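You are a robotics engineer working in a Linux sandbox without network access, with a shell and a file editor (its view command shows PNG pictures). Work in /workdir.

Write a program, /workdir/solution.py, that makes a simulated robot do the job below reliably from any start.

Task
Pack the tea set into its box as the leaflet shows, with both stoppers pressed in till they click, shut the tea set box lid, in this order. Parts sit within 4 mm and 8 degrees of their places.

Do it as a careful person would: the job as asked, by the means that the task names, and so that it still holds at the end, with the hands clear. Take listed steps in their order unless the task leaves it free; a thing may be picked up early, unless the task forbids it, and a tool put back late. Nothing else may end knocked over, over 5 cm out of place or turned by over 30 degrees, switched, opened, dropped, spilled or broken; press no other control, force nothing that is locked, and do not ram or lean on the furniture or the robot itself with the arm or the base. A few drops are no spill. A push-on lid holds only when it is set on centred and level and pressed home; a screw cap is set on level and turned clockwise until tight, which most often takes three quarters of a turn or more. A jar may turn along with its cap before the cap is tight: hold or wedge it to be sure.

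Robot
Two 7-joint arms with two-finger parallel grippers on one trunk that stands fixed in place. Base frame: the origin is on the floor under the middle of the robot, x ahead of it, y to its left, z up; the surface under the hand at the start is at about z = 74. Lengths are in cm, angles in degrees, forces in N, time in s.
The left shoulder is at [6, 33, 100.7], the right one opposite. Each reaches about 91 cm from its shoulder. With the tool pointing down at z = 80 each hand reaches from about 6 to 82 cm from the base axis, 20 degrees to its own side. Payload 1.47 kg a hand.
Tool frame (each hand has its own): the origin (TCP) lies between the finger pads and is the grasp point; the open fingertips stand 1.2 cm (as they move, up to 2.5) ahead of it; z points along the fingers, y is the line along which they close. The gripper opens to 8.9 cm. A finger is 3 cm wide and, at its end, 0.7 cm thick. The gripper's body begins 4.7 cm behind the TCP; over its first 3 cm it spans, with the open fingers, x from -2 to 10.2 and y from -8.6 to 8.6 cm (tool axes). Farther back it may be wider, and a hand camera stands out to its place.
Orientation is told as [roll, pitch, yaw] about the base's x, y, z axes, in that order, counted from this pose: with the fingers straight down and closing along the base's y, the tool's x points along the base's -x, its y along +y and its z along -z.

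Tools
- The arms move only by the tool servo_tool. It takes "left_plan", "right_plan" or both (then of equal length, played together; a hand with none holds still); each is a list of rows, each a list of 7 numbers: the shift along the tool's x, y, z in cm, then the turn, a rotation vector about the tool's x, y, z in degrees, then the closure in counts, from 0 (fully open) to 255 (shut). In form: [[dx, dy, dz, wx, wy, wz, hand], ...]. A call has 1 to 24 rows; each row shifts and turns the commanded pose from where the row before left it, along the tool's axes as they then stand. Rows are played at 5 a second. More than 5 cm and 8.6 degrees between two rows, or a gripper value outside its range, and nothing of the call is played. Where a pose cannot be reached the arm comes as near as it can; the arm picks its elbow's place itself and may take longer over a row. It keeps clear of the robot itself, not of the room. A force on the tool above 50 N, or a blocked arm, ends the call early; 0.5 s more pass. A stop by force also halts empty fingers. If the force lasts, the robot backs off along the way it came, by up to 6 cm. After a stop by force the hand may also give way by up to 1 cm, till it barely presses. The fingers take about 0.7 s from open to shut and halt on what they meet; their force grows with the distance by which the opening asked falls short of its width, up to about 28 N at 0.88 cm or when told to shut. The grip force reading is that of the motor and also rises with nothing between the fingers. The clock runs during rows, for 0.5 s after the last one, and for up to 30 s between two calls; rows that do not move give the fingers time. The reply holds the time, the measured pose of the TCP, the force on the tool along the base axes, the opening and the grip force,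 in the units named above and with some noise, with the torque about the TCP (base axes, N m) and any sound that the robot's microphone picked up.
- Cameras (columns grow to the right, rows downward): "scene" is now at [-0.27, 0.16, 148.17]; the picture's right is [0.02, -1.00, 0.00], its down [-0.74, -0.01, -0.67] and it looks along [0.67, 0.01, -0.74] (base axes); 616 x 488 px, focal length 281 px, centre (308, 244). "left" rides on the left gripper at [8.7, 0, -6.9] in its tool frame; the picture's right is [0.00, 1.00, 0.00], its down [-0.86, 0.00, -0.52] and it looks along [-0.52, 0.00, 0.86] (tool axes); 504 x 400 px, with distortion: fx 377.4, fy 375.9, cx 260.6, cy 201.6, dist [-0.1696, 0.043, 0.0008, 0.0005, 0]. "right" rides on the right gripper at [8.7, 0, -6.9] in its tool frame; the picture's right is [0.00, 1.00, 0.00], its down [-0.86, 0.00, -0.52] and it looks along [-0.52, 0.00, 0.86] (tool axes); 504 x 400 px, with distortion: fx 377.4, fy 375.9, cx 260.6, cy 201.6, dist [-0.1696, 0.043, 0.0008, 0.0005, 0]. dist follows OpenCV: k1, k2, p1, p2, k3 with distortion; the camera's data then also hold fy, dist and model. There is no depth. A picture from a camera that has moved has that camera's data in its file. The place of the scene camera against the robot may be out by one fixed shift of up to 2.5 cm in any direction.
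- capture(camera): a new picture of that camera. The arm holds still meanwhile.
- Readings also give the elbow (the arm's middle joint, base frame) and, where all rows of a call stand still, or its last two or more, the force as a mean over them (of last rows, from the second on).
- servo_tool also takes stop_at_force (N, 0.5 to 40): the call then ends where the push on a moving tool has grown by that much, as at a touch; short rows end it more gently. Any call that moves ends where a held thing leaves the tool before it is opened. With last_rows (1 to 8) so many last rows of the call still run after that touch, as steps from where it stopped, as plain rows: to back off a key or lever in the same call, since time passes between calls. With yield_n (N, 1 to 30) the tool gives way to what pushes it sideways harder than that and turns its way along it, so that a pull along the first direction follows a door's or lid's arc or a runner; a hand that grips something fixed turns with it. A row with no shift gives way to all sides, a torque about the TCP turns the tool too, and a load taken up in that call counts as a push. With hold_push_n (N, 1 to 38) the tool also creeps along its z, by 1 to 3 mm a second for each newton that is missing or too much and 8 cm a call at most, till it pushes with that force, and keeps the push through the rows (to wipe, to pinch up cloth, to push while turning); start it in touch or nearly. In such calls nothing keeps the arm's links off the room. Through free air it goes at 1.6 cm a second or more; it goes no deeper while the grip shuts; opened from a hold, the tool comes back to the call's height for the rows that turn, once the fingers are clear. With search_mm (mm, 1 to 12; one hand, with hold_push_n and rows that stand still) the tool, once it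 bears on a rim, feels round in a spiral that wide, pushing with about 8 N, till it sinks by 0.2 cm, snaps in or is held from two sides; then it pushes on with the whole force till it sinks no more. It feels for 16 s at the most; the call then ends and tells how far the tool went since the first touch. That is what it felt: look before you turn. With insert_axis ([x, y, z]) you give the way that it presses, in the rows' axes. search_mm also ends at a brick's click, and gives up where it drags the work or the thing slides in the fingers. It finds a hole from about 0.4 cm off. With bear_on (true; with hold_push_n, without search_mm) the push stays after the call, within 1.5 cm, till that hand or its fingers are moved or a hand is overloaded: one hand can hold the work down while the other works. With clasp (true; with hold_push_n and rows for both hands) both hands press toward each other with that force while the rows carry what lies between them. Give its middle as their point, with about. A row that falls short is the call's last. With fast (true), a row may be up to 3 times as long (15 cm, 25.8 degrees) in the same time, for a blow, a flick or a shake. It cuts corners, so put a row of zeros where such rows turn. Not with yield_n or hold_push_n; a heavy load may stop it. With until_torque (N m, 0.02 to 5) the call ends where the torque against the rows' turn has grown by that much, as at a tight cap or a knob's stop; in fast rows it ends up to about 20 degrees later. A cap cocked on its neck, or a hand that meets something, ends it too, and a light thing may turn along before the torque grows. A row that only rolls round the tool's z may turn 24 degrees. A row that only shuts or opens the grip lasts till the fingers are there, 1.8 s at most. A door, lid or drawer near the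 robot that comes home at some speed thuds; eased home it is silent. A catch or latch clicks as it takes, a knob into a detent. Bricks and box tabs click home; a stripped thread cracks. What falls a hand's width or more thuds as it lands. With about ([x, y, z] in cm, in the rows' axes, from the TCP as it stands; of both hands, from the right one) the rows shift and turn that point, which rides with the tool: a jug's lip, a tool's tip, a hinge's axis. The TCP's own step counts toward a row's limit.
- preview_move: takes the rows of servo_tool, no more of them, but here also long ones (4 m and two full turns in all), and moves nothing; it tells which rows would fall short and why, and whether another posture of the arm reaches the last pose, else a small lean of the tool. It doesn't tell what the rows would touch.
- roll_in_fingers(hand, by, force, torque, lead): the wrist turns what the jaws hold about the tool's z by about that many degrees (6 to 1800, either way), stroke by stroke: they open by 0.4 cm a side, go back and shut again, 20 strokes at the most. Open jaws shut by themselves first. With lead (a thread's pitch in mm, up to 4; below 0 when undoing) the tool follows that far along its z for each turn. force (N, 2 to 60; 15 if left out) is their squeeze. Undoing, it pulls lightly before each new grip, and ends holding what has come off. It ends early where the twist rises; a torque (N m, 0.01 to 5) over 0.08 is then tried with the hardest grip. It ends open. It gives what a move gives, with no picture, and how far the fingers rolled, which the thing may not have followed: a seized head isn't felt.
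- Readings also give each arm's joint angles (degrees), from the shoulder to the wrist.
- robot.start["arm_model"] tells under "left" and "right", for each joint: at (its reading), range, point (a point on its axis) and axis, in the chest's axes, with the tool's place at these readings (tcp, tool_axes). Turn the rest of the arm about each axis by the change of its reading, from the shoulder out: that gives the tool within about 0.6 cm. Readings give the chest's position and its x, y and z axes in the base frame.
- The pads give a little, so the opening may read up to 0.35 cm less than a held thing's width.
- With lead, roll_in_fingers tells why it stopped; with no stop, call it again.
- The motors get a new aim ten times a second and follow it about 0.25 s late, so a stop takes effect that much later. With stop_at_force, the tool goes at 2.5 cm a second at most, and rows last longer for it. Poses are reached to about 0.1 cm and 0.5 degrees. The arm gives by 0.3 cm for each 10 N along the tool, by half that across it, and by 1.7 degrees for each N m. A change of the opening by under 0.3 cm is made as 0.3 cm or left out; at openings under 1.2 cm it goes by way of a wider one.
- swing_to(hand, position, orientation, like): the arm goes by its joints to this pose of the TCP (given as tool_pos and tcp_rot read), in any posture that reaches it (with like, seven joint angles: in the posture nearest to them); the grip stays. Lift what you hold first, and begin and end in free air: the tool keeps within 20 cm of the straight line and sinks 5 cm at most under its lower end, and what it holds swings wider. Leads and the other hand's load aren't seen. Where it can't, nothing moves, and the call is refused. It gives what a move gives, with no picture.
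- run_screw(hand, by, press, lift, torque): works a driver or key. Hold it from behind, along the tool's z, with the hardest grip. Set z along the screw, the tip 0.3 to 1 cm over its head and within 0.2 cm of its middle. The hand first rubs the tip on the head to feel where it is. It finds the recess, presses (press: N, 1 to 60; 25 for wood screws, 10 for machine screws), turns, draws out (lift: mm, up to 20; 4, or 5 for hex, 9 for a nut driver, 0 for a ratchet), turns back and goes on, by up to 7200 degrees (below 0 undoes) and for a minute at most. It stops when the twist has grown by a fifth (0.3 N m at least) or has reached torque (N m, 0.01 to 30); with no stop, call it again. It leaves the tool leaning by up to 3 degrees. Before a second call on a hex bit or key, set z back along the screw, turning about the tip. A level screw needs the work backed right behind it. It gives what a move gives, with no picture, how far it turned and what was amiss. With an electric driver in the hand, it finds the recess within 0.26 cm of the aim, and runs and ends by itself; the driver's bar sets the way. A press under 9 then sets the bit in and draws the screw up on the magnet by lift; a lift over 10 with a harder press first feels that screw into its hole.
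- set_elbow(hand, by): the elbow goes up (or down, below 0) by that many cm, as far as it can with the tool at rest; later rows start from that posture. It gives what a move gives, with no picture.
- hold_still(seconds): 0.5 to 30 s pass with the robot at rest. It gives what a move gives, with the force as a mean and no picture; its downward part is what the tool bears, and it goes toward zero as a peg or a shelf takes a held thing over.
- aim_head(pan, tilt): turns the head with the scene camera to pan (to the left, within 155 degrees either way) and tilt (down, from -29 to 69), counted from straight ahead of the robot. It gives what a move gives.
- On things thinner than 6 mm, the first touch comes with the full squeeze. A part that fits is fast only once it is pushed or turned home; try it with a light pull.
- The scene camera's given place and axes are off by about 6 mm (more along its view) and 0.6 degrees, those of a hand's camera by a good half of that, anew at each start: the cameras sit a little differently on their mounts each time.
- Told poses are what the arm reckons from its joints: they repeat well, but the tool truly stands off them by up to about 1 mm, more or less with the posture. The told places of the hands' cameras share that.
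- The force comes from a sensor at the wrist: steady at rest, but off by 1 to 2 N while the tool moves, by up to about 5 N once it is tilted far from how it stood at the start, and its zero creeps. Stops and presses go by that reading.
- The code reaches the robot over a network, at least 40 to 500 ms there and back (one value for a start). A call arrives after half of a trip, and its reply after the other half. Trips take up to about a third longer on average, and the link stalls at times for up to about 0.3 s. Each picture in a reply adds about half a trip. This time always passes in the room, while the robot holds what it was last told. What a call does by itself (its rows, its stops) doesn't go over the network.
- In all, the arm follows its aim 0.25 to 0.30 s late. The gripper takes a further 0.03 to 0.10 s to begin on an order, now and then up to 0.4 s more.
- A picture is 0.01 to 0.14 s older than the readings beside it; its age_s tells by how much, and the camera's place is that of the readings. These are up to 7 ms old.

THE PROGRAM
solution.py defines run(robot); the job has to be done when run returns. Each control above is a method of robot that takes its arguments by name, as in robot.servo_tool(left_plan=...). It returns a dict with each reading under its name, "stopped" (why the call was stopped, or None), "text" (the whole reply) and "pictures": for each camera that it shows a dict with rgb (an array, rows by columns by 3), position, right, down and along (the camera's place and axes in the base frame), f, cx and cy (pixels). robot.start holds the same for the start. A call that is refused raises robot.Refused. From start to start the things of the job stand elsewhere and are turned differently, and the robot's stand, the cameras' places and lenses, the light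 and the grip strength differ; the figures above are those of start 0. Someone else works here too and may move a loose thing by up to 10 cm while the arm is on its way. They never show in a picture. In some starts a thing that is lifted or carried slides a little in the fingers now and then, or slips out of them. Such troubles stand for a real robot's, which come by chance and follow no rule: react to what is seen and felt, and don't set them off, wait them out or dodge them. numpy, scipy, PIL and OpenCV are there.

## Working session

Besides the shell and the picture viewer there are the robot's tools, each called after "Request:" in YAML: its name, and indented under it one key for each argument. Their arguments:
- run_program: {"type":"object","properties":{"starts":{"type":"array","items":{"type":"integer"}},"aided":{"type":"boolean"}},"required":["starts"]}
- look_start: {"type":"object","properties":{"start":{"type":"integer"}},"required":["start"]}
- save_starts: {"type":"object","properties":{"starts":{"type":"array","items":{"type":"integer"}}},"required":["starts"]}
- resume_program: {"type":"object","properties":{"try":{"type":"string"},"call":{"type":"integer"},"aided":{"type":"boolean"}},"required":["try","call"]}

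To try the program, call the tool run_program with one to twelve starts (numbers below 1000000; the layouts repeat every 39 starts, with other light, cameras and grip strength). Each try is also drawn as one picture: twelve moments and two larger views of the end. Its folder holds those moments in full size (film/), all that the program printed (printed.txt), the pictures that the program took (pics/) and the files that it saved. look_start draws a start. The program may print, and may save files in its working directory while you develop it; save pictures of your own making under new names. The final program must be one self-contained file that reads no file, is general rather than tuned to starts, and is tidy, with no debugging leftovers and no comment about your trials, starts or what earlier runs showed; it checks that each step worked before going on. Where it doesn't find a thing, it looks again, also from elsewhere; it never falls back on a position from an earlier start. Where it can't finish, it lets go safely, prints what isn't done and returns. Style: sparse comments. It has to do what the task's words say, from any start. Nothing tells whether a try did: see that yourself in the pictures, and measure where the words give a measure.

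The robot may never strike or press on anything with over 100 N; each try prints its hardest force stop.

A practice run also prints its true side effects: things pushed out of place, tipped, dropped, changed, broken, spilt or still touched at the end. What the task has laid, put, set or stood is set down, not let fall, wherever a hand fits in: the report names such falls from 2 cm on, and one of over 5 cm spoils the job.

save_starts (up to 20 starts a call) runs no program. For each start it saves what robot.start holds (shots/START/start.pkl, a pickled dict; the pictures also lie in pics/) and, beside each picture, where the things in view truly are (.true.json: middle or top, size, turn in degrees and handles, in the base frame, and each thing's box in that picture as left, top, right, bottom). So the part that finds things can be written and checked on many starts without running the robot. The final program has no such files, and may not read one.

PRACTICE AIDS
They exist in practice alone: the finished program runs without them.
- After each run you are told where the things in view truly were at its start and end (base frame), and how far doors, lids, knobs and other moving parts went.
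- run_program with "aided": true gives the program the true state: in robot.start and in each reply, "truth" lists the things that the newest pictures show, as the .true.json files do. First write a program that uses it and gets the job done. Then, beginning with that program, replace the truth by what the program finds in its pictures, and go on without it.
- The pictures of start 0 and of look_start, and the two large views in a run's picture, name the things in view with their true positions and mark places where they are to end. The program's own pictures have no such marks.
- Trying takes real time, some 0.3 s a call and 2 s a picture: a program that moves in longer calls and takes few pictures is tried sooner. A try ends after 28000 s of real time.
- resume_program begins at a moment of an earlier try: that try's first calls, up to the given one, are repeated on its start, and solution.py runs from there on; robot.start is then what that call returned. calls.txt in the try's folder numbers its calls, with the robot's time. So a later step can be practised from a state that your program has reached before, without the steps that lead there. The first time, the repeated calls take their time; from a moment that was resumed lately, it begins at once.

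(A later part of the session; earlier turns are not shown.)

```bash
cd /workdir && cat src/c_vision.py src/d_scene.py src/e_world.py
```

```text
# ---------------------------------------------------------------- seeing

class View:
    """One picture with its camera. tone holds two tints and the log of the brightness."""

    def __init__(self, picture, balance=(0, 0)):
        self.told = frame(picture['position'])
        self.told[:3, :3] = Rotation.from_matrix(
            np.transpose([picture['right'], picture['down'], picture['along']])).as_matrix()
        self.pose = self.told
        self.focal = np.array([picture['f'], picture.get('fy', picture['f'])])
        self.centre = np.array([picture['cx'], picture['cy']]) - 0.5
        self.dist = np.array(picture.get('dist', np.zeros(5)), float)
        rgb = cv2.GaussianBlur(picture['rgb'].astype(np.float32), (0, 0), 0.8) + 10
        red, green, blue = np.log(rgb).transpose(2, 0, 1)
        self.tone = np.dstack([green - red - balance[0], green - blue - balance[1],
                               np.log(rgb.mean(2))]).astype(np.float32)
        self.size = np.array(red.shape[::-1])
        self.covered = np.zeros(red.shape, np.float32)
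        self.solids = []

    def mount(self, eye):
        self.pose = self.told @ frame(eye[:3], eye[3:6])

    def but(self, **changes):
        other = copy.copy(self)
        other.__dict__.update(changes)
        return other

    @property
    def position(self):
        return self.pose[:3, 3]

    def depth(self, points):
        return (points - self.position) @ self.pose[:3, 2]

    def scale(self, points):
        return self.focal[0] / np.maximum(self.depth(points), 1)

    def project(self, points):
        local = (points - self.position) @ self.pose[:3, :3]
        xy = local[..., :2] / np.maximum(local[..., 2:], 0.5)
        r2 = np.minimum((xy**2).sum(-1, keepdims=True), 2)
        k1, k2, p1, p2, k3 = self.dist
        skew = 2 * xy.prod(-1, keepdims=True) * [p1, p2] + (r2 + 2 * xy**2) * [p2, p1]
        return (xy * (1 + r2 * (k1 + r2 * (k2 + r2 * k3))) + skew) * self.focal + self.centre

    def point_at(self, pixels, z):
        xy = (np.reshape(pixels, (-1, 1, 2)) - self.centre) / self.focal
        xy = cv2.undistortPoints(xy, np.eye(3), self.dist)[:, 0]
        rays = np.c_[xy, np.ones(len(xy))] @ self.pose[:3, :3].T
        return self.position + rays * (z - self.position[2]) / np.minimum(rays[:, 2:], -0.05)

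    def sample(self, pixels, image=None, outside=np.nan):
        image = self.tone if image is None else image
        flat = np.ascontiguousarray(pixels, np.float32).reshape(-1, 2)
        rows = np.resize(flat, (len(flat) // 256 + 1, 256, 2)).astype(np.float32)
        values = cv2.remap(image, rows, None, cv2.INTER_LINEAR, borderValue=(outside,) * 4)
        return values.reshape((-1,) + image.shape[2:])[:len(flat)].reshape(pixels.shape[:-1] + image.shape[2:])

    def cover_balls(self, centres, radii):
        near = self.depth(centres) > radii + 0.5
        for pixel, r in zip(self.project(centres[near]), radii[near] * self.scale(centres[near])):
            cv2.circle(self.covered, tuple(pixel.astype(int).tolist()), int(r), 1, -1)

    def paint(self, points, image, value=1, grow=0):
        if self.depth(points).min() > 1:
            hull = cv2.convexHull(self.project(points).round().astype(np.int32))
            cv2.fillConvexPoly(image, hull, value)
            if grow:
                cv2.polylines(image, [hull], True, value, 2 * grow)

    def shows(self, points):
        return (self.sample(self.project(points), self.covered, 1) < 0.5) & in_sight(self.position, points, self.solids)


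def in_sight(eye, points, solids):
    clear = np.ones(points.shape[:-1], bool)
    for planes in solids:
        start = points @ planes[:, :3].T - planes[:, 3]
        end = eye @ planes[:, :3].T - planes[:, 3]
        share = start / (start - end + 1e-9)
        enter = np.where(start > 0, np.where(end > 0, 2, share), 0).max(-1)
        leave = np.where(end > 0, share, 1).min(-1)
        clear &= enter >= leave
    return clear


def step_size(difference):
    return norm(difference * [2.5, 2.0, 1.0])


def silhouette(view, kind, pose, n=56):
    """Edge samples of the part's outline as this view sees it, in the part's frame."""
    pixels = view.project(apply(pose, kind.cloud))
    hull = cv2.convexHull(pixels.astype(np.float32), clockwise=True, returnPoints=False)[:, 0]
    hull = np.r_[hull, hull[0]]
    run = np.r_[0, np.cumsum(norm(np.diff(pixels[hull], axis=0)))]
    at = (np.arange(n) + 0.5) * run[-1] / n
    i = np.searchsorted(run, at) - 1
    a, b = kind.cloud[hull[i]], kind.cloud[hull[i + 1]]
    points = a + (b - a) * ((at - run[i]) / (run[i + 1] - run[i]))[:, None]
    real = norm(points[:, :2]) < np.interp(points[:, 2], kind.z, kind.r) + 0.05 if kind.round else at > 0
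    return np.stack([points, (b - a) / norm(b - a)[:, None]], 1)[real]


def on_screen(view, edges, pose):
    """Pixels and outward normals of edge samples, for one pose or a stack of them."""
    pixels = view.project(apply(pose, edges[:, 0]))
    along = view.project(apply(pose, edges[:, 0] + 0.01 * edges[:, 1])) - pixels
    return pixels, along[..., ::-1] * [-1, 1] / (norm(along)[..., None] + 1e-9)


def contrast(view, pixels, normals, reach):
    return np.nan_to_num(step_size(view.sample(pixels - reach * normals) - view.sample(pixels + reach * normals)))


def find_edges(view, edges, pose, span, brighter_outside=False):
    """For each sample, where within span cm of it the picture has a step."""
    points = apply(pose, edges[:, 0])
    pixels, normals = on_screen(view, edges, pose)
    reach = max(2.0, span * float(np.median(view.scale(points))))
    offsets = np.arange(-np.ceil(2 * reach) - 3, np.ceil(2 * reach) + 4) / 2
    lines = view.sample(pixels[:, None] + normals[:, None] * offsets[:, None])
    change = lines[:, 4:] - lines[:, :-4]
    strength = np.nan_to_num(change[..., 2] if brighter_outside else step_size(change))
    offsets = offsets[2:-2]
    peak = (strength[:, 1:-1] >= strength[:, 2:]) & (strength[:, 1:-1] > strength[:, :-2])
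    merit = peak * np.minimum(strength[:, 1:-1], 0.3) * np.exp(-0.7 * (offsets[1:-1] / reach)**2)
    best, rows = merit.argmax(1) + 1, np.arange(len(edges))
    before, top, after = (strength[rows, best + k] for k in (-1, 0, 1))
    offset = offsets[best] + 0.25 * (before - after) / np.minimum(before - 2 * top + after, -1e-6)
    shown = view.shows(points)
    found = shown & (merit.max(1) > 0) & (top > 0.04)
    return edges[found, 0], (pixels + normals * offset[:, None])[found], normals[found], shown.sum()


def misfit(view, pose, found):
    points, pixels, normals, _ = found
    return ((view.project(apply(pose, points)) - pixels) * normals).sum(1)


def adjust(residuals, x, spread, softness):
    """Robust least squares; spread tells how far each unknown is expected to be from zero."""
    free = np.flatnonzero(spread)
    for _ in range(3):
        r = residuals(x)
        J = np.transpose([(residuals(x + 0.01 * np.eye(len(x))[i]) - r) / 0.01 for i in free])
        weighted = J.T / (1 + (r / softness)**2) / softness**2 / 4
        prior = np.asarray(spread, float)[free]**-2
        x = x.copy()
        x[free] -= np.linalg.solve(weighted @ J + np.diag(prior), weighted @ r + prior * x[free])
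    return x


def fit(view, edges_at, pose, spread, spans, brighter_outside=False, axes=None):
    """Move a pose onto the picture's edges. Gives the pose and the share of edges that agree.

    spread holds three shifts and three turns, along the given axes or those of the pose.
    """
    basis = frame(pose[:3, 3])
    basis[:3, :3] = (pose if axes is None else axes)[:3, :3]
    offset = inverse(basis) @ pose

    def moved(x):
        return basis @ frame(x[:3], x[3:]) @ offset

    x = np.zeros(6)
    for span in spans:
        found = find_edges(view, edges_at(moved(x)), moved(x), span, brighter_outside)
        if len(found[0]) < 8:
            return pose, 0.0
        softness = max(0.5, 0.25 * span * float(view.scale(moved(x)[:3, 3])))
        x = adjust(lambda y: misfit(view, moved(y), found), x, spread, softness)
    tolerance = max(0.9, 0.07 * float(view.scale(moved(x)[:3, 3])))
    return moved(x), float((np.abs(misfit(view, moved(x), found)) < tolerance).sum() / max(found[3], 16))


def fit_part(view, kind, pose, spread, spans, marks=False, axes=None):
    def edges_at(T):
        return np.r_[silhouette(view, kind, T), kind.marks if marks else NO_EDGES]
    return fit(view, edges_at, pose, spread, spans, axes=axes)


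def turn_of(view, kind, pose):
    """The pose turned so that the part's marks lie on edges, and how clear a match that is."""
    turns = np.arange(0, kind.period, 2.0)
    poses = pose @ np.array([frame(turn=a) for a in turns])
    pixels, normals = on_screen(view, kind.marks, poses)
    reach = max(1.2, 0.08 * float(view.scale(pose[:3, 3])))
    shown = view.shows(apply(poses, kind.marks[:, 0]))
    if kind is POT_LID:
        hole = view.sample(pixels.mean(1))[:, 2]
        around = view.sample(pixels + 1.5 * reach * normals)[..., 2]
        score = np.nan_to_num(np.sort(around, 1)[:, 1] - hole) * shown.all(1)
    else:
        score = (np.minimum(contrast(view, pixels, normals, reach) / 0.3, 1) * shown).mean(1)
    score = ndimage.gaussian_filter1d(score, 1, mode='wrap')
    best = score.argmax()
    rival = score[np.abs(wrap(turns - turns[best], kind.period)) > 20].max()
    return poses[best], float(score[best] - rival)


def tint_distance(tone, colour):
    return norm((tone[..., :2] - TINTS[colour]) * [1, 0.8])


def likeness(view, kind, pose):
    """From 0 to 1, how much the picture shows this kind at this pose, and the share of it in view."""
    edges = silhouette(view, kind, pose)
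    pixels, normals = on_screen(view, edges, pose)
    shown = view.shows(apply(pose, edges[:, 0]))
    if shown.sum() < 12:
        return 0.0, 0.0
    pixels, normals, scale = pixels[shown], normals[shown], float(view.scale(pose[:3, 3]))
    reach = max(1.6, 0.1 * scale)
    sharp = np.clip(contrast(view, pixels, normals, reach) / 0.16, 0, 1).mean()
    inside = view.sample(pixels[:, None] - normals[:, None] * np.array([0.3, 0.45, 0.6])[:, None] * scale)
    outside = view.sample(pixels + normals * max(3.5, 0.35 * scale))
    far = view.sample(pixels + normals * 1.3 * scale)
    inside, outside, far = (np.nan_to_num(t, nan=4.0) for t in (inside, outside, far))
    tinted = tint_distance(inside, kind.colour) < 0.075 + 0.3 * norm(np.array(TINTS[kind.colour]))
    lighter = inside[..., 2] - np.percentile(far[:, 2], 60)
    if kind.colour == 'black':
        tinted &= lighter < -0.2
    elif kind.colour == 'white':
        tinted &= (lighter > 0.1) | ((lighter > -0.25) & (inside[..., 1] - far[:, 1:2] > 0.03))
    bare = (norm(outside[:, :2]) < 0.1) & (np.abs(outside[:, 2] - far[:, 2]) < 0.4)
    score = sharp * min(1, tinted.mean() / 0.8) * min(1, bare.mean() / 0.8)
    if kind in (CUP, PITCHER, STRAINER):
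        middle = np.median(view.sample(view.project(apply(pose, circle(0.7, 0.3, 12))), outside=0), 0)
        steep = view.position[2] - TABLE > 1.4 * norm((view.position - pose[:3, 3])[:2])
        if steep and (middle[0] < 0.07 and abs(middle[1]) < 0.08 and middle[2] > np.median(inside[..., 2])) != (kind is STRAINER):
            score *= 0.7
    return float(score), float(shown.mean())


def blobs(view):
    """(colour, table point, direction) for each patch that could be a part."""
    tone = cv2.GaussianBlur(view.tone, (0, 0), 1.2)
    scale = float(view.scale(view.point_at(view.centre, TABLE)[0]))
    shrink = max(1.0, scale / 2)
    small = cv2.resize(np.clip(40 * tone[..., 2], 0, 255).astype(np.uint8), None, fx=1 / shrink, fy=1 / shrink)
    lighter = tone[..., 2] - cv2.resize(cv2.medianBlur(small, 25), tuple(view.size.tolist())) / 40
    nearest = np.argmin([tint_distance(tone, c) for c in list(TINTS)[:4]] + [norm(tone[..., :2])], 0)
    masks = {c: (nearest == i) & (tint_distance(tone, c) < 0.25) for i, c in enumerate(list(TINTS)[:4])}
    masks['black'] = (nearest == 4) & (lighter < -0.25)
    masks['white'] = (nearest == 4) & ((lighter > 0.14) | ((tone[..., 1] > 0.045) & (lighter > -0.1)))
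    found = []
    for colour, mask in masks.items():
        mask = cv2.morphologyEx((mask & (view.covered == 0)).astype(np.uint8), cv2.MORPH_OPEN, np.ones((3, 3)))
        holes, count = ndimage.label(mask == 0)
        mask[(np.bincount(holes.ravel(), minlength=count + 1) < 16 * scale**2)[holes]] = 1
        depth = cv2.GaussianBlur(cv2.distanceTransform(np.pad(mask, 1), cv2.DIST_L2, 5)[1:-1, 1:-1], (0, 0), 1.5)
        peaks = np.argwhere((depth == ndimage.maximum_filter(depth, int(2 * scale))) & (depth > 0.6 * scale)
                            & (depth < 6 * scale))
        labels, taken = ndimage.label(mask)[0], []
        for row, column in sorted(peaks.tolist(), key=lambda p: -depth[p[0], p[1]]):
            point, turn = view.point_at([column, row], TABLE + 1.8)[0], 0.0
            if colour == 'bamboo':
                patch = view.point_at(np.argwhere(labels == labels[row, column])[::5, ::-1], TABLE + 1)
                if len(patch) < 5 or norm(np.ptp(patch, axis=0)) > 18:
                    continue
                point, turn = patch.mean(0), bearing(np.linalg.eigh(np.cov(patch[:, :2].T))[1][:, 1])
            if view.shows(point[None])[0] and all(norm(point - other) > 2.5 for other in taken):
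                taken.append(point)
                found.append((colour, point, turn))
    return found


def search(view, edges, pose, reach, width, turns=(0,), brighter_outside=False):
    """The pose on a grid around the given one whose edges lie on the strongest steps."""
    shifts = np.arange(-reach, reach + 1e-6, 1.2 * width)
    poses = pose @ np.array([frame((x, y, 0), a) for x, y, a in grid(shifts, shifts, turns)])
    pixels, normals = on_screen(view, edges[view.shows(apply(pose, edges[:, 0]))], poses)
    normals = normals * max(2.0, width * float(view.scale(pose[:3, 3])))
    change = view.sample(pixels + normals) - view.sample(pixels - normals)
    score = np.clip(np.nan_to_num(change[..., 2] if brighter_outside else step_size(change)), -0.1, 0.3)
    return poses[score.sum(1).argmax()]


def settle(view, kind, point, turn=0.0):
    """The pose on the table near a point at which this kind fits best."""
    foot = view.point_at(view.project(point), TABLE + kind.height / 2)[0] * [1, 1, 0] + UP * TABLE
    pose = search(view, silhouette(view, kind, frame(foot, turn), 32), frame(foot, turn), 1.2, 0.2)
    return fit_part(view, kind, pose, (1, 1, 0, 0, 0, 0 if kind.round else 10), (0.4, 0.2, 0.15))


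def judge(view, colour, point, turn):
    """{kind: (score, pose, share in view)} for the kinds that could stand near a point."""
    options = {}
    for kind in KINDS:
        if kind.colour == colour:
            pose, agree = settle(view, kind, point, turn)
            score, shown = likeness(view, kind, pose)
            if shown > 0.55 and score * agree > 0.3:
                options[kind] = score * agree * min(1, shown / 0.8), pose, shown
    return options


def detect(view, patches):
    """Parts that stand on the table: the options for each, and the likeliest kind."""
    groups = [(options, max(options, key=lambda k: options[k][0]))
              for patch in patches if (options := judge(view, *patch))]
    kept = []
    for options, kind in sorted(groups, key=lambda g: -g[0][g[1]][0] - 0.15 * g[1].radius):
        score, pose, _ = options[kind]
        if score > 0.5 and all(norm((pose - o[k][1])[:2, 3]) > 0.85 * (kind.radius + k.radius) for o, k in kept):
            kept.append((options, kind))
    return kept


def find_pockets(view, box, reach):
    """The box's pose from the pockets in its foam, and the share of their edges that agree."""
    box = search(view, BOX_EDGES[::3], box, reach, 0.35, (-2, 0, 2) if reach > 2 else (0,), True)
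    return fit(view, lambda _: BOX_EDGES, box, (1, 1, 0.3, 0, 0, 2), (0.8, 0.4, 0.2), True)


def fit_mount(views, box):
    """How the camera sits on its hand, and the box's pose, from several views of the pockets."""
    box = frame([*box[:2, 3], TABLE], yaw_of(box))

    def placed(x):
        for view in views:
            view.mount(x)
        return box @ frame((x[6], x[7], 0), x[8])

    x = np.zeros(9)
    for span in (0.9, 0.5, 0.25, 0.15):
        found = [find_edges(view, BOX_EDGES, pose, span, True) for pose in [placed(x)] for view in views]
        x = adjust(lambda y: np.concatenate([misfit(view, pose, edges) for pose in [placed(y)]
                                             for view, edges in zip(views, found)]),
                   x, [0.15] * 3 + [0.2] * 3 + [2, 2, 2], max(0.7, 4 * span))
    return x[:6], placed(x)


# ---------------------------------------------------------------- the scene from the head

def box_solids(box, angle):
    """What of the box blocks the view."""
    lid, length, wall = lid_frame(box, angle), 2 * HALF_Y, 0.45
    across, deep = (-HALF_X, HALF_X), (0, LID_DEPTH)
    return [cuboid(box, across, (-HALF_Y, HALF_Y), (0, FOAM - 0.7)),
            cuboid(lid, across, (0, length), (LID_DEPTH - wall, LID_DEPTH)),
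            cuboid(lid, across, (0, wall), deep), cuboid(lid, across, (length - wall, length), deep),
            cuboid(lid, (-HALF_X, wall - HALF_X), (0, length), deep),
            cuboid(lid, (HALF_X - wall, HALF_X), (0, length), deep)]


def box_corners(box, angle):
    return (apply(box, grid((-HALF_X, HALF_X), (-HALF_Y, HALF_Y), (0, RIM))),
            apply(lid_frame(box, angle), grid((-HALF_X, HALF_X), (0, 2 * HALF_Y), (0, LID_DEPTH))))


def find_box(view):
    """The pose at which the open box best covers the picture's red and yellow, and how well."""
    tone = view.tone
    mask = ((tone[..., 0] < -0.45) | (tone[..., 1] > 0.5)) & (tone[..., 2] > 3.4)
    labels, count = ndimage.label(ndimage.binary_opening(mask, iterations=2))
    yellow = np.bincount(labels[tone[..., 1] > 0.6], minlength=count + 2)[1:]
    red = np.bincount(labels[tone[..., 0] < -0.6], minlength=count + 2)[1:]
    mask = ndimage.binary_fill_holes(labels == np.minimum(yellow, red).argmax() + 1)
    if not mask.any():
        return frame(), 0.0
    middle = view.point_at(np.argwhere(mask).mean(0)[::-1], TABLE + 8)[0]

    def mismatch(x):
        drawn = np.zeros(mask.shape, np.uint8)
        for corners in box_corners(frame((x[0], x[1], TABLE), x[2]), LID_OPEN):
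            view.paint(corners, drawn)
        return -np.count_nonzero(mask & drawn) / np.count_nonzero(mask | drawn)

    seeds = [np.array([middle[0] + 7 * sin(a), middle[1] - 7 * cos(a), a]) for a in range(0, 360, 30)]
    best = min((minimize(mismatch, x, method='Nelder-Mead',
                         options=dict(initial_simplex=x + np.diag([4, 4, 12, 0])[:, :3], xatol=0.1, fatol=0.002))
                for x in seeds), key=lambda result: result.fun)
    return frame((*best.x[:2], TABLE), best.x[2]), -best.fun


def find_table(view, box):
    """Where the table ends toward the robot and on the left."""
    def darkening(points, columns):
        light = np.median(view.sample(view.project(points), outside=0)[:, 2].reshape(-1, columns), 1)
        return ((light[:-4] - light[4:]) * (light[4:] > 0)).argmax() + 2

    xs, ys = np.arange(box[0, 3] - 10, 12, -0.5), np.arange(box[1, 3] + 22, box[1, 3] + 65, 0.5)
    front = xs[darkening(grid(xs, np.linspace(-40, 35, 40), [TABLE]), 40)]
    return front, ys[darkening(grid(ys, front + np.linspace(2, 25, 20), [TABLE])[:, [1, 0, 2]], 20)]


def find_leaflet(view, box, back):
    """The leaflet that stands along the table's back: with its y toward the wall."""
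    edges = outline(LEAFLET, 2)
    best = np.array([back - 13, box[1, 3], -90])
    for steps in ((np.arange(-5, 4.1), np.arange(-62, 63), (-3, 0, 3)), [np.arange(-1.5, 1.6, 0.5)] * 3):
        options = best + grid(*steps)
        poses = np.array([frame((x, y, TABLE), a) for x, y, a in options])
        pixels, normals = on_screen(view, edges, poses)
        inside, outside = view.sample(pixels - 1.5 * normals), view.sample(pixels + 1.5 * normals)
        step = np.clip(inside[..., 2] - outside[..., 2], -0.05, 0.2) * (norm(inside[..., :2]) < 0.15)
        step[(norm(inside[..., :2]) > 0.4) | (norm(outside[..., :2]) > 0.4)] = 0.03
        best = options[np.nan_to_num(step).mean(1).argmax()]
    return frame((*best[:2], TABLE), best[2])


# ---------------------------------------------------------------- what is known of the table

class World:
    SHAPE = (100, 150)
    CORNER = np.array([15, -75])

    def __init__(self):
        self.box, self.angle, self.parts = frame(), LID_OPEN, []
        self.cells = grid(*map(np.arange, self.SHAPE), [TABLE]) + [*self.CORNER, 0]
        self.seen = np.zeros(len(self.cells))
        self.bare = np.zeros(len(self.cells), bool)
        self.clutter = np.full(self.SHAPE, 99.0)

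    def furnish(self, scene):
        self.front, self.left = find_table(scene, self.box)
        back = self.front + TABLE_DEPTH
        self.leaflet = find_leaflet(scene, self.box, back)
        # The strip beyond the leaflet, where other leaflets stand, is kept clear as well.
        along = (-22, 90) if self.leaflet[1, 3] < self.box[1, 3] else (-90, 22)
        self.standing = [cuboid(self.leaflet @ frame(LEAFLET[0] * [0, 1, 0], (-30, 0, 0)), along, (-0.7, 20), (0, 31.5))]
        self.room = [cuboid(frame(), (self.front, back), (-150, self.left), (0, TABLE)),
                     cuboid(frame(), (back - 1, 200), (-200, 200), (0, 250))]

    def solids(self):
        return box_solids(self.box, self.angle) + self.standing

    def on_table(self, points, margin=0.0):
        """Whether points lie on the open table, off the box and the leaflet."""
        local, behind = apply(inverse(self.box), points), apply(inverse(self.leaflet), points)
        return ((points[..., 0] > self.front + margin) & (points[..., 0] < self.front + TABLE_DEPTH - 4)
                & (points[..., 1] < self.left - margin) & (points[..., 1] > self.box[1, 3] - 62)
                & ((np.abs(local[..., 0]) > HALF_X + margin) | (np.abs(local[..., 1]) > HALF_Y + margin))
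                & ((np.abs(behind[..., 0]) > 21) | (behind[..., 1] < -9 - margin)))

    def loose(self, kind=None):
        return [part for part in self.parts if part.seat is None and kind in (None, part.kind)]

    def filling(self, seat):
        return next((part for part in self.parts if part.seat is seat), None)

    def missing(self):
        return Counter(seat.kind for seat in SEATS) - Counter(part.kind for part in self.parts)

    def seat_pose(self, seat):
        host = next((s for s in SEATS if s.kind is seat.host), None)
        return (self.seat_pose(host) if host else self.box) @ frame(seat.at)

    def set_box(self, box):
        for part in self.parts:
            if part.seat:
                part.pose = box @ inverse(self.box) @ part.pose
        self.box = box

    def gaps(self, centres, radii, ignore=None, others=None):
        """For each set of balls, its least distance from anything in the room."""
        rim = [cuboid(self.box, x, y, (0, RIM)) for x, y in (
            ((-HALF_X, HALF_X), (-HALF_Y, 0.4 - HALF_Y)), ((-HALF_X, 0.4 - HALF_X), (-HALF_Y, HALF_Y)),
            ((HALF_X - 0.4, HALF_X), (-HALF_Y, HALF_Y)))]
        foam = cuboid(self.box, (-HALF_X, HALF_X), (-HALF_Y, HALF_Y), (0, FOAM))
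        gap = np.full(centres.shape[:-1], np.inf)
        for planes in self.solids()[1:] + self.room + rim + [foam]:
            d = np.maximum(centres @ planes[:, :3].T - planes[:, 3], 0)
            gap = np.minimum(gap, np.einsum('...i,...i', d, d))
        gap = np.sqrt(gap)
        low = centres[..., 2] - radii < TABLE + 15
        points = centres[low]
        index = np.clip((points[:, :2] - self.CORNER).round().astype(int), 0, np.subtract(self.SHAPE, 1))
        near = np.hypot(self.clutter[tuple(index.T)], np.maximum(points[:, 2] - TABLE - 4.6, 0))
        for part in self.parts:
            for x, r, _, top in part.kind.columns if part is not ignore else ():
                d = points - apply(part.pose, (x, 0, top))
                near = np.minimum(near, np.hypot(np.maximum(np.hypot(d[:, 0], d[:, 1]) - r, 0), np.maximum(d[:, 2], 0)))
        gap[low] = np.minimum(gap[low], near)
        for ball in () if others is None else others:
            d = centres - ball[:3]
            gap = np.minimum(gap, np.sqrt(np.einsum('...i,...i', d, d)) - ball[3])
        return (gap - radii).min(-1)

    def in_view(self, view, cells):
        """Whether a part at each of these places would show well."""
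        shown = view.depth(cells) < 48
        for offset in circle(2.2, 1.5, 4):
            shown[shown] = view.shows(cells[shown] + offset)
        return shown

    def note(self, view):
        """Enter what a picture shows: the parts on the table, and where it is bare."""
        patches, found = blobs(view), []
        for options, kind in detect(view, [patch for patch in patches if self.on_table(patch[1])]):
            at = options[kind][1][:3, 3]
            if self.on_table(at, 0.5):
                part = min(self.loose(), key=lambda p: norm(p.at - at), default=None)
                if part is None or norm(part.at - at) > 2.5:
                    part = Part(kind, options[kind][1])
                    self.parts.append(part)
                self.update(part, view, options)
                found.append(part)
        for part in self.loose():
            if (part not in found and self.on_table(part.at) and self.in_view(view, part.at[None])[0]
                    and view.scale(part.at) > 0.4 * part.weight and likeness(view, part.kind, part.pose)[0] < 0.15):
                self.forget(part, 14)
        credit = self.in_view(view, self.cells) * 1.0
        for _, point, _ in patches:
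            if all(norm(part.at - point) > part.kind.radius + 3 for part in self.parts):
                credit[norm(self.cells - point) < 3] *= 0.4
        self.seen += credit
        self.bare |= view.shows(self.cells) & (norm(view.sample(view.project(self.cells))[:, :2]) < 0.09)
        for part in self.loose():
            for x, r, _, top in part.kind.columns:
                self.bare |= norm(self.cells - apply(part.pose, (x, 0, 0))) < r + 1.5 + 0.5 * top
        taken = ndimage.binary_opening((self.on_table(self.cells, 1.5) & ~self.bare).reshape(self.SHAPE), np.ones((3, 3)))
        taken[0, 0] = True
        self.clutter = np.maximum(ndimage.distance_transform_edt(~taken) - 1, 0)

    def update(self, part, view, options):
        weight = max(option[2] for option in options.values())**2 * float(view.scale(part.at))
        for kind, (score, _, _) in options.items():
            part.votes[kind] = part.votes.get(kind, 0) + score * weight**2
        kind = max(part.votes, key=part.votes.get)
        if kind not in options:
            return
        pose = options[kind][1]
        if kind is not part.kind or norm(pose[:3, 3] - part.at) > 1.2:
            part.kind, part.weight, part.turn_weight = kind, 0, 0
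        if weight > 0.8 * part.weight:
            part.pose, part.weight = frame(pose[:3, 3], yaw_of(pose if kind is SCOOP else part.pose)), weight
        if len(kind.marks):
            turned, clarity = turn_of(view, kind, pose)
            if clarity * weight > part.turn_weight:
                part.pose, part.turn_weight = frame(part.at, yaw_of(turned)), clarity * weight

    def forget(self, part, radius):
        """The part is not where it was: the table around has to be looked at again."""
        if part in self.parts:
            self.parts.remove(part)
        self.seen[norm((self.cells - part.at)[:, :2]) < radius] = 0

    def free_spots(self, kind, part):
        """Places on the table with room for this kind, the roomiest and nearest first."""
        free = self.bare & self.on_table(self.cells, 1) & (self.seen >= 1)
        for other in self.parts:
            for x, r, _, _ in other.kind.columns if other is not part else ():
                free &= norm((self.cells - apply(other.pose, (x, 0, 0)))[:, :2]) > r
        local = apply(inverse(self.box), self.cells)
        free &= (np.abs(local[:, 0]) > HALF_X + 3) | (local[:, 1] < -HALF_Y - 3) | (local[:, 1] > 30)
        room = ndimage.distance_transform_edt(free.reshape(self.SHAPE)).ravel() - np.abs(kind.hull[:, 0]).max()
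        cost = 0.25 * np.maximum(self.cells[:, 0] - 55, 0) + 0.03 * norm(self.cells - part.at) - np.minimum(room, 4)
        spots = []
        for i in np.flatnonzero(room > 1.5)[np.argsort(cost[room > 1.5])]:
            if len(spots) < 14 and all(norm(self.cells[i] - spot) > 9 for spot in spots):
                spots.append(self.cells[i])
        return spots
```

```bash
cd /workdir && cat src/f_plan.py; cat dev/trace.py dev/build.sh dev/load.py dev/mk.py dev/tplan.py
```

```text
# ---------------------------------------------------------------- planning

HOVER = 4.0
TILTS = np.array([0, 12, 24, 36, 48, 60, -12.0])
TAB = [(0, 23.55, 0.3)]
SIDE_WALLS = [(x, y, 1.3) for x in (0.22 - HALF_X, HALF_X - 0.22) for y in (10, 15)]


def hand_balls(opening, load):
    """The hand with what it holds, and with the leeway that each of its pieces needs."""
    balls = np.r_[finger_balls(opening), BODY_BALLS]
    balls[:, 3] += np.clip(0.12 * (-1 - balls[:, 2]), 0, 1)
    return np.r_[balls, np.c_[apply(load.pose, load.kind.hull), np.full(len(load.kind.hull), 0.05)]] if load else balls


def grip_state(kind, pose, heading, tilt):
    """Tool states at which the pads bear on the part at the height of its contact."""
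    s, c = np.abs(sin(tilt)) + 1e-6, cos(tilt)
    h = np.maximum(kind.contact - kind.tips, 1.2 * s)
    x = np.minimum(h / (2 * s) - 1.5, 0) * np.sign(tilt)
    z = tip_ahead(kind.width) - np.where(h < 3 * s, h / 2, h - 1.5 * s) / c
    states = np.c_[np.zeros((len(tilt), 3)), heading, tilt]
    R = tool_frame(states)
    return shifted(states, apply(pose, (0, 0, kind.contact)) - R[:, :3, 0] * x[:, None] - R[:, :3, 2] * z[:, None])


@dataclass
class Way:
    """How one arm takes a part and where it brings it."""
    cost: float
    arm: Arm
    kind: Kind
    take: np.ndarray
    put: np.ndarray
    short: float                # how far over its place the part has to be let go


@dataclass
class LidGrip:
    """A pinch on the lid's tab or side wall, about which the lid pivots as it swings."""
    cost: float
    arm: Arm
    anchor: tuple
    width: float
    stance: np.ndarray          # heading against the box, and the anchor's place across the pad
    angles: np.ndarray
    tilts: np.ndarray

    def state(self, box, angle):
        options = np.array([[*self.stance, np.interp(angle, self.angles, self.tilts)]])
        return self.arm.chain.unwound(pinch_states(box, angle, self.anchor, self.width, options)[0])


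def pinch_states(box, angle, anchor, width, options):
    states = np.c_[np.zeros((len(options), 3)), yaw_of(box) + options[:, 0], options[:, 2]]
    R = tool_frame(states)
    return shifted(states, apply(lid_frame(box, angle), anchor) - R[:, :3, 0] * options[:, 1:2]
                   - R[:, :3, 2] * (tip_ahead(width) - 0.5))


def grips_of(part):
    return (SCOOP, SCOOP_ASKEW) if part.kind is SCOOP else (part.kind,)


class Planner:
    def __init__(self, world, arms):
        self.world, self.arms = world, arms
        self.holds = {}         # the arms that hold the lid, with the room they take up
        self.random = np.random.default_rng(0)

    def room(self, arm, states, opening, load=None, ignore=None, least=0.0):
        """The clearance at each state, negative where it collides or is out of reach."""
        balls = hand_balls(opening, load)
        others = np.vstack([np.zeros((0, 4))] + [taken for holder, taken in self.holds.items() if holder is not arm])
        trunk = [(x, y, z, 8) for x, y in ((6, 33), (6, -33), (2, 0)) for z in (78, 88, 98)]
        centres = apply(tool_frame(states), balls[:, :3])
        gap = self.world.gaps(centres, balls[:, 3], ignore, np.r_[others, trunk] if centres[..., 0].min() < 22 else others)
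        free = np.flatnonzero(gap > least)
        if len(free):
            q, reached = arm.chain.solve(states[free])
            links = self.world.gaps(*arm.chain.balls(q), others=others)
            gap[free] = np.where(reached, np.minimum(gap[free], links - 1), -1)
        return gap

    def route(self, arm, goal, opening):
        """States from where the arm is to the goal, by two free waypoints at most."""
        ends = np.array([arm.state, arm.chain.unwound(goal)])
        slack = np.maximum(self.room(arm, ends, opening, arm.load), -0.5) - 0.1

        def needed(states):
            away = np.array([norm((states - end) * [1, 1, 1, 0.1, 0.1]) for end in ends])
            return np.minimum((slack[:, None] + 0.1 * away).min(0), 1.0)

        def free(a, b):
            states = between(a, b, 1.5, 4)
            least = needed(states)
            return (self.room(arm, states, opening, arm.load, least=least) > least).all()

        if norm(ends[1] - ends[0]) < 3 or (arm.load is None and free(*ends)):
            return self.paced(arm, ends, opening)
        for count in (150, 500):
            nodes = self.waypoints(ends, count, arm.load is not None)
            nodes = np.r_[ends, nodes[self.room(arm, nodes, opening, arm.load) > needed(nodes)]]
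            length = norm((nodes[:, None] - nodes) * [1, 1, 1, 0.05, 0.1])
            if arm.load:
                height = np.maximum(nodes[:, 2] - ends[0, 2] - 1, 0)
                length *= 1 + 0.1 * (height[:, None] + height)
            length += 6 * (length > 0)
            cost, known = length[0][:, None] + length + length[1], {}
            while len(known) < 3 * count and np.isfinite(cost.min()):
                i, j = np.unravel_index(cost.argmin(), cost.shape)
                for edge, blocked in (((0, i), i), ((j, 1), (slice(None), j)), ((i, j), (i, j))):
                    if edge not in known:
                        known[edge] = edge[0] == edge[1] or free(*nodes[list(edge)])
                    if not known[edge]:
                        cost[blocked] = np.inf
                        break
                else:
                    return self.paced(arm, nodes[list(dict.fromkeys((0, i, j, 1)))], opening)
        raise Mishap('no free way for the hand')

    def waypoints(self, ends, count, level):
        share = self.random.random((count, 1))
        turned = np.clip(share + self.random.normal(0, 0.6, (count, 1)), 0, 1)
        nodes = ends[0] + np.c_[share, share, share, turned, turned] * (ends[1] - ends[0])
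        noise = self.random.normal(size=(count, 5)) * self.random.choice([3, 8, 18], (count, 1))
        noise[:, 2] = np.abs(noise[:, 2]) * self.random.choice([0.2, 1.3], count)
        nodes += noise * [1, 1, 1, 2, 0 if level else 1]
        near = [move for end in ends for d in (1.5, 3, 5, 9, 15, 24, 34) for move in (shifted(end, UP * d), backed_off(end, d))]
        return np.r_[nodes, near]

    def paced(self, arm, corners, opening):
        """Rows along the corners, the shorter the less room there is."""
        path = []
        for a, b in zip(corners, corners[1:]):
            states = between(a, b, 0.75, 1.4)
            gap = ndimage.minimum_filter1d(self.room(arm, states, opening, arm.load), 9)
            i = 0
            while i < len(states) - 1:
                i = min(i + int(np.clip(2 + gap[i], 3, 4 if arm.load else 6)), len(states) - 1)
                path.append(states[i])
            path.append(b)

    def grips(self, arm, kind, pose, part, may_drop):
        """For each heading and tilt: the tool state, its cost, and how far it has to stay above."""
        options = grid(list(kind.askew), TILTS)
        states = arm.chain.unwound(grip_state(kind, pose, yaw_of(pose) + options[:, 0], options[:, 1]))
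        cost, short = np.zeros((2, len(states)))
        for height in (HOVER, 2.5, 1.2, 0.6, 0.3, 0):
            alive = np.flatnonzero(np.isfinite(cost) & (short == 0))
            if len(alive):
                gap = self.room(arm, shifted(states[alive], UP * height), kind.gape, ignore=part)
                stop = (gap <= 0.08) & (height < 0.5) & may_drop
                short[alive[stop]] = height + 0.3
                cost[alive] += np.where(stop | (gap > 0.08), -0.3 * np.clip(gap, 0, 1.5), np.inf)
        wrist = norm(backed_off(states, 24.7)[:, :3] - arm.chain.shoulder)
        twist = np.abs(states[:, 3] - arm.chain.azimuth(states))
        cost += (0.025 * np.abs(options[:, 1]) + 2 * short + 0.08 * np.maximum(wrist - 58, 0)
                 + 0.02 * np.maximum(twist - 130, 0))
        shape = (-1, len(TILTS))
        return states.reshape(*shape, 5), cost.reshape(shape), short.reshape(shape)

    def way(self, part, target, arms, kind=None):
        """The best way to bring the part to the target pose in one grip, or None."""
        kind, ways = kind or part.kind, []
        askew = np.array(kind.askew)
        mismatch = np.where(wrap(askew[:, None] - askew, kind.period or 15) == 0, 0, np.inf)
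        for arm in arms:
            takes, taking, _ = self.grips(arm, kind, part.pose, part, False)
            if np.isfinite(taking).any():
                puts, putting, short = self.grips(arm, kind, target, part, kind not in STOPPERS)
                away = np.abs(takes - arm.state)
                taking += 0.002 * away[..., 3] + 0.3 * (away[..., 3:].max(-1) > 8) + 0.4 * (norm(arm.state - arm.home) < 5)
                cost = taking[:, None] + putting + mismatch[..., None] + 0.003 * np.abs(takes[:, None, :, 3] - puts[..., 3])
                a, b, t = np.unravel_index(cost.argmin(), cost.shape)
                if np.isfinite(cost[a, b, t]):
                    ways.append(Way(cost[a, b, t], arm, kind, takes[a, t], puts[b, t], short[b, t]))
        return min(ways, key=lambda way: way.cost, default=None)

    def taking_cost(self, part, arms):
        return min(self.grips(arm, kind, part.pose, part, False)[1].min() + 3 * (kind is SCOOP_ASKEW)
                   for arm in arms for kind in grips_of(part))

    def staging(self, part, arms, seat):
        """A place on the table to which these arms can bring the part, and from which it can be packed."""
        world = self.world
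        for kind in grips_of(part):
            takers = [arm for arm in arms if np.isfinite(self.grips(arm, kind, part.pose, part, False)[1]).any()]
            turns = range(0, kind.period, 45) or [0]
            for spot, turn in itertools.product(world.free_spots(kind, part) if takers else (), turns):
                target = frame(spot, yaw_of(world.box) + turn)
                if self.way(part, target, takers, kind):
                    with self.supposing(LID_OPEN, {}):
                        was, part.pose = part.pose, target
                        onward = self.way(part, world.seat_pose(seat), self.arms)
                        part.pose = was
                    if onward:
                        return target, kind
        return None

    @contextmanager
    def supposing(self, angle, holds):
        before = self.world.angle, self.holds
        self.world.angle, self.holds = angle, holds
        try:
            yield
        finally:
            self.world.angle, self.holds = before

    def lid_grip(self, arm, lowest, anchors):
        """The best way for this arm to lead the lid from where it is down to an angle, or None."""
        tilts, angles = np.arange(-20, 91, 4), np.linspace(self.world.angle, lowest, 10)
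        options = grid((90, -90), (-1.2, -0.95, -0.5, 0, 0.5, 0.95), tilts)
        grips = []
        for anchor in anchors:
            width = 0.45 if anchor[0] else TAB_WIDTH
            history, costs = [], options[:, 1].reshape(-1, len(tilts))**4 + 2 * bool(anchor[0])
            for angle in angles:
                states = arm.chain.unwound(pinch_states(self.world.box, angle, anchor, width, options))
                with self.supposing(angle, self.holds):
                    gap = self.room(arm, states, width + 1.6)
                    if not history:
                        gap[self.room(arm, backed_off(states, 3.5), width + 1.6) < 0.1] = -1
                reach = np.maximum(norm(backed_off(states, 24.7)[:, :3] - arm.chain.shoulder) - 58, 0)
                here = np.where(gap > 0.12, 0.015 * reach - 0.3 * np.minimum(gap, 0.5), np.inf).reshape(costs.shape)
                change = np.abs(tilts[:, None] - tilts)
                total = costs[:, None, :] + np.where(change < 13, 0.003 * change**2, np.inf)
                history.append(total.argmin(2))
                costs = total.min(2) + here
                if not np.isfinite(costs).any():
                    break
            else:
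                row, column = np.unravel_index(costs.argmin(), costs.shape)
                columns = [column]
                for choice in history[:0:-1]:
                    columns.append(choice[row, columns[-1]])
                grips.append(LidGrip(costs.min(), arm, anchor, width, options[row * len(tilts), :2], angles[::-1], tilts[columns]))
        return min(grips, key=lambda grip: grip.cost, default=None)

    def shutting(self):
        """Grips with the angles down to which they lead the lid: one hand, or one after the other."""
        direct = [grip for arm in self.arms if (grip := self.lid_grip(arm, 0, TAB))]
        if direct:
            return [(min(direct, key=lambda grip: grip.cost), 0)]
        relays = []
        for (one, other), angle in itertools.product(itertools.permutations(self.arms), (80, 60, 40)):
            if first := self.lid_grip(one, angle, SIDE_WALLS):
                with self.supposing(angle, {one: one.balls(first.state(self.world.box, angle))}):
                    if second := self.lid_grip(other, 0, TAB):
                        relays.append([(first, angle), (second, 0)])
        return min(relays, key=lambda relay: relay[0][0].cost + relay[1][0].cost, default=[])


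# ---- development tracing
import pickle, traceback, sys, time
_LOG, _PICS, _TXT = [], [], []
np.set_printoptions(precision=2, suppress=True, linewidth=200)
def _say(*a): _TXT.append(' '.join(str(x) for x in a))
def _elbow(h, out):
    a = copy.copy(next(a for a in _P.arms if a.side == h)); a.reading = out
    return np.round(out[h + '_elbow'] - a.chain.forward(a.chain.solve(a.state[None])[0])[2][0, 3]).astype(int)
class _Robot:
    def __init__(s, r): s.r, s.start, s.Refused, s.n, s.clock, s.truth = r, r.start, r.Refused, 0, 0, []
    def __getattr__(s, name):
        def call(**k):
            out = getattr(s.r, name)(**k); s.n += 1; s.clock = out.get('clock', s.clock)
            who = [f.name for f in traceback.extract_stack()[:-1] if f.name not in ('w', '<module>', 'run', 'work', 'play', 'follow', '_run0') and 'solution' in f.filename][-4:]
            if name == 'capture':
                p = dict(out['pictures'][k['camera']]); p['rgb'] = cv2.imencode('.png', p['rgb'])[1]
                arm = next((a for a in _P.arms if a.side == k['camera']), None); s.truth = out.get('truth', [])
                _PICS.append(dict(n=s.n, who=who, pic=p, side=k['camera'], truth=s.truth, tool=arm and arm.pose, opening=arm and float(arm.read('opening')), eye=arm and arm.eye.copy(), balance=arm and arm.balance.copy(),
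                                  box=_P.world.box.copy(), angle=_P.world.angle, load=arm and arm.load and (arm.load.kind.name, arm.load.pose.copy()), parts=[(q.kind.name, q.pose.copy(), q.seat and SEATS.index(q.seat)) for q in _P.world.parts]))
                _say(s.n, 'PIC', len(_PICS) - 1, k['camera'], '>'.join(who))
            else:
                h = k.get('hand') or ('left' if 'left_plan' in k else 'right')
                heard = [l for l in out['text'].splitlines() if l.startswith('heard')]
                _say(s.n, '%.0f' % s.clock, h[0], '>'.join(who), len(k.get(h + '_plan', [])), np.array(out[h + '_tool_pos']), np.array(out[h + '_tcp_rot']), 'F', np.array(out[h + '_wrist_force']), 'o', out[h + '_opening'], out[h + '_grip_force'], 'J', np.round(out[h + '_joint angles']).astype(int), 'E', _elbow(h, out), *heard, (out['stopped'] or '')[:90])
            return out
        return call
def _wrap(name):
    f = globals()[name]
    def w(view, *a, **k):
        r = f(view, *a, **k)
        caller = sys._getframe(1).f_code.co_name
        if caller not in ('settle', 'fit_part', 'judge', 'find_pockets'):
            T0 = a[1] if name != 'find_pockets' else a[0]; B = k.get('axes'); B = T0 if B is None else B
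            _say('   ', caller, getattr(a[0], 'name', 'box'), 'agree %.2f' % r[1], 'd', B[:3, :3].T @ (r[0] - T0)[:3, 3], 'rot', B[:3, :3].T @ Rotation.from_matrix(r[0][:3, :3] @ T0[:3, :3].T).as_rotvec(degrees=True))
        return r
    globals()[name] = w
for _n in ('fit', 'fit_part', 'find_pockets'): _wrap(_n)
_judge = judge
def judge(view, colour, point, turn):
    o = _judge(view, colour, point, turn)
    if sys._getframe(1).f_code.co_name == 'inspect': _say('    judge', [(k.name, round(v[0], 2), (v[1][:2, 3] - point[:2]).round(2).tolist()) for k, v in o.items()])
    return o
_print = print
def print(*a): _say('!!', *a); _print('[%d]' % _P.robot.n, *a)
def _meth(cls, name, show):
    f = getattr(cls, name)
    def w(self, *a, **k):
        r = f(self, *a, **k); _say('  ##', name, show(self, a, r)); return r
    setattr(cls, name, w)
_meth(Packer, 'calibrate', lambda s, a, r: (a[0].eye, a[0].balance, s.world.box[:3, 3], round(yaw_of(s.world.box), 2)))
_meth(World, 'note', lambda s, a, r: 'missing ' + ','.join(k.name for k in s.missing().elements()) + ' | extra ' + ','.join(k.name for k in (Counter(p.kind for p in s.parts) - Counter(q.kind for q in SEATS)).elements()))
_meth(Packer, 'reach_for', lambda s, a, r: (a[0].kind.name, a[0].at, round(yaw_of(a[0].pose)), r.arm.side, r.take, r.put, r.short))
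_Packer = Packer
def Packer(robot):
    global _P
    _P = _Packer(robot); return _P
_run0 = run
def run(robot):
    t0 = time.process_time()
    try: _run0(_Robot(robot))
    except Exception: _print(traceback.format_exc()[-350:]); _say(traceback.format_exc())
    finally:
        open('trace.txt', 'w').write('\n'.join(_TXT)); pickle.dump(_PICS, open('pics.pkl', 'wb'))
        np.savez_compressed('map.npz', seen=_P.world.seen, bare=_P.world.bare, clutter=_P.world.clutter)
        _print('calls', _P.robot.n, 'pics', len(_PICS), 'cpu %.0f' % (time.process_time() - t0))
#!/bin/sh
cd /workdir; cat src/*.py > solution.py; [ "$1" = final ] || cat dev/trace.py >> solution.py; python3 -c "import ast;ast.parse(open('solution.py').read())"
import glob
SRC=''.join(open(f).read() for f in sorted(glob.glob('/workdir/src/*.py')))
open('/tmp/sol_all.py','w').write(SRC)
import sys;sys.path.insert(0,'/tmp')
from sol_all import *
np.set_printoptions(precision=2,suppress=True,linewidth=170)
import sys,cv2,numpy as np,glob
# usage: mk.py rundir cols scale idx...   (idx into sorted list of non-000 pics)
d=sys.argv[1];cols=int(sys.argv[2]);sc=float(sys.argv[3])
fs=sorted(glob.glob(f'/workdir/runs/{d}*/pics/*.png'),key=lambda f:(int(f.split('/')[-1].split('_')[0]),f))
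fs=[f for f in fs if not f.split('/')[-1].startswith('000')]
idx=[]
for a in sys.argv[4:]:
    if ':' in a: x,y=a.split(':'); idx+=list(range(int(x),min(int(y),len(fs))))
    else: idx.append(int(a))
ims=[]
for i in idx:
    im=cv2.imread(fs[i])
    if 'scene' not in fs[i]: im=im[::-1,::-1]
    im=cv2.resize(im,(int(504*sc),int(400*sc)),interpolation=cv2.INTER_CUBIC if sc>1 else cv2.INTER_AREA)
    cv2.putText(im,f"{i}:"+fs[i].split('/')[-1][:-4],(5,20),0,0.6,(0,0,255),2); ims.append(im)
while len(ims)%cols: ims.append(np.zeros_like(ims[0]))
cv2.imwrite('/workdir/dev/v.png',np.vstack([np.hstack(ims[i:i+cols]) for i in range(0,len(ims),cols)]))
print(len(fs))
from load import *
from data import *
import time,pickle,sys
NAME={'pet':'tea pet','rest':'lid rest'};K={k.name:k for k in KINDS}
class Fake:
    def __init__(s,st): s.start=st
def put(arm,state):
    T=tool_frame(state);r=dict(arm.reading);r[arm.side+'_tool_pos']=T[:3,3];r[arm.side+'_tcp_rot']=Rotation.from_matrix(T[:3,:3]@DOWN).as_euler('xyz',degrees=True)
    r[arm.side+'_joint angles']=np.degrees(arm.chain.solve(np.array(state)[None])[0][0]);arm.reading=r
def setup(s):
    st=pickle.load(open(f'/workdir/shots/{s}/start.pkl','rb'));arms=[Arm(Fake(st),h) for h in SIDES]
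    for a in arms: put(a,a.home)
    box,P=parts(s);w=World();v=View(st['pictures']['scene'] if s not in STARTS else [o for o in survey(s)[0] if o[1]=='scene'][0][3]);B,_=find_box(v)
    w.box=frame([*box['centre'][:2],74],box['yaw']);v.pose[:2,3]+=w.box[:2,3]-B[:2,3];w.furnish(v)
    if s not in STARTS and not -50<w.leaflet[1,3]-w.box[1,3]<-32:
        import sol_all;f=sol_all.find_leaflet;sol_all.find_leaflet=lambda *a:frame((w.front+58,w.box[1,3]-43,74),-90);w.furnish(v);sol_all.find_leaflet=f
    w.parts=[Part(K[NAME.get(k,k)],frame([*t['centre'][:2],74],t['yaw'] if K[NAME.get(k,k)].period else 0)) for k,t in P]
    return w,arms,Planner(w,arms)
if __name__=='__main__':
  for s in map(int,sys.argv[1:]) if sys.argv[1:] else range(39):
    w,arms,pl=setup(s);t0=time.time();out=[]
    for seat in SEATS:
        ps=w.loose(seat.kind) or [Part(seat.kind,frame((40,0,90)))]
        T=w.seat_pose(seat);ws=[(pl.way(p,T,arms,'stopper' in seat.kind.name),p) for p in ps[:]];ok=[x for x in ws if x[0]]
        if ok: wy,p=min(ok,key=lambda x:x[0].cost);out.append('%s%d%s'%(wy.arm.side[0],wy.take[4],"'" if wy.short else ''))
        else:
            p=ps[0];can=pl.can_take(p,arms);cp=any(np.isfinite(pl.grips(a,seat.kind,T,p,True)[1]).any() for a in arms)
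            out.append('[%s:%s]'%(seat.kind.name,('' if can else 'NOTAKE')+('' if cp else 'NOPUT') or 'stage'))
        p.pose=T;p.seat=seat
        if p not in w.parts: w.parts.append(p)
    g=[pl.tab_grip(a,0) for a in arms];c,gr=min(g,key=lambda x:x[0])
    print(s,' '.join(out),'lid',*['%.1f'%x[0] for x in g],gr[0],'%.0fs'%(time.time()-t0))
```

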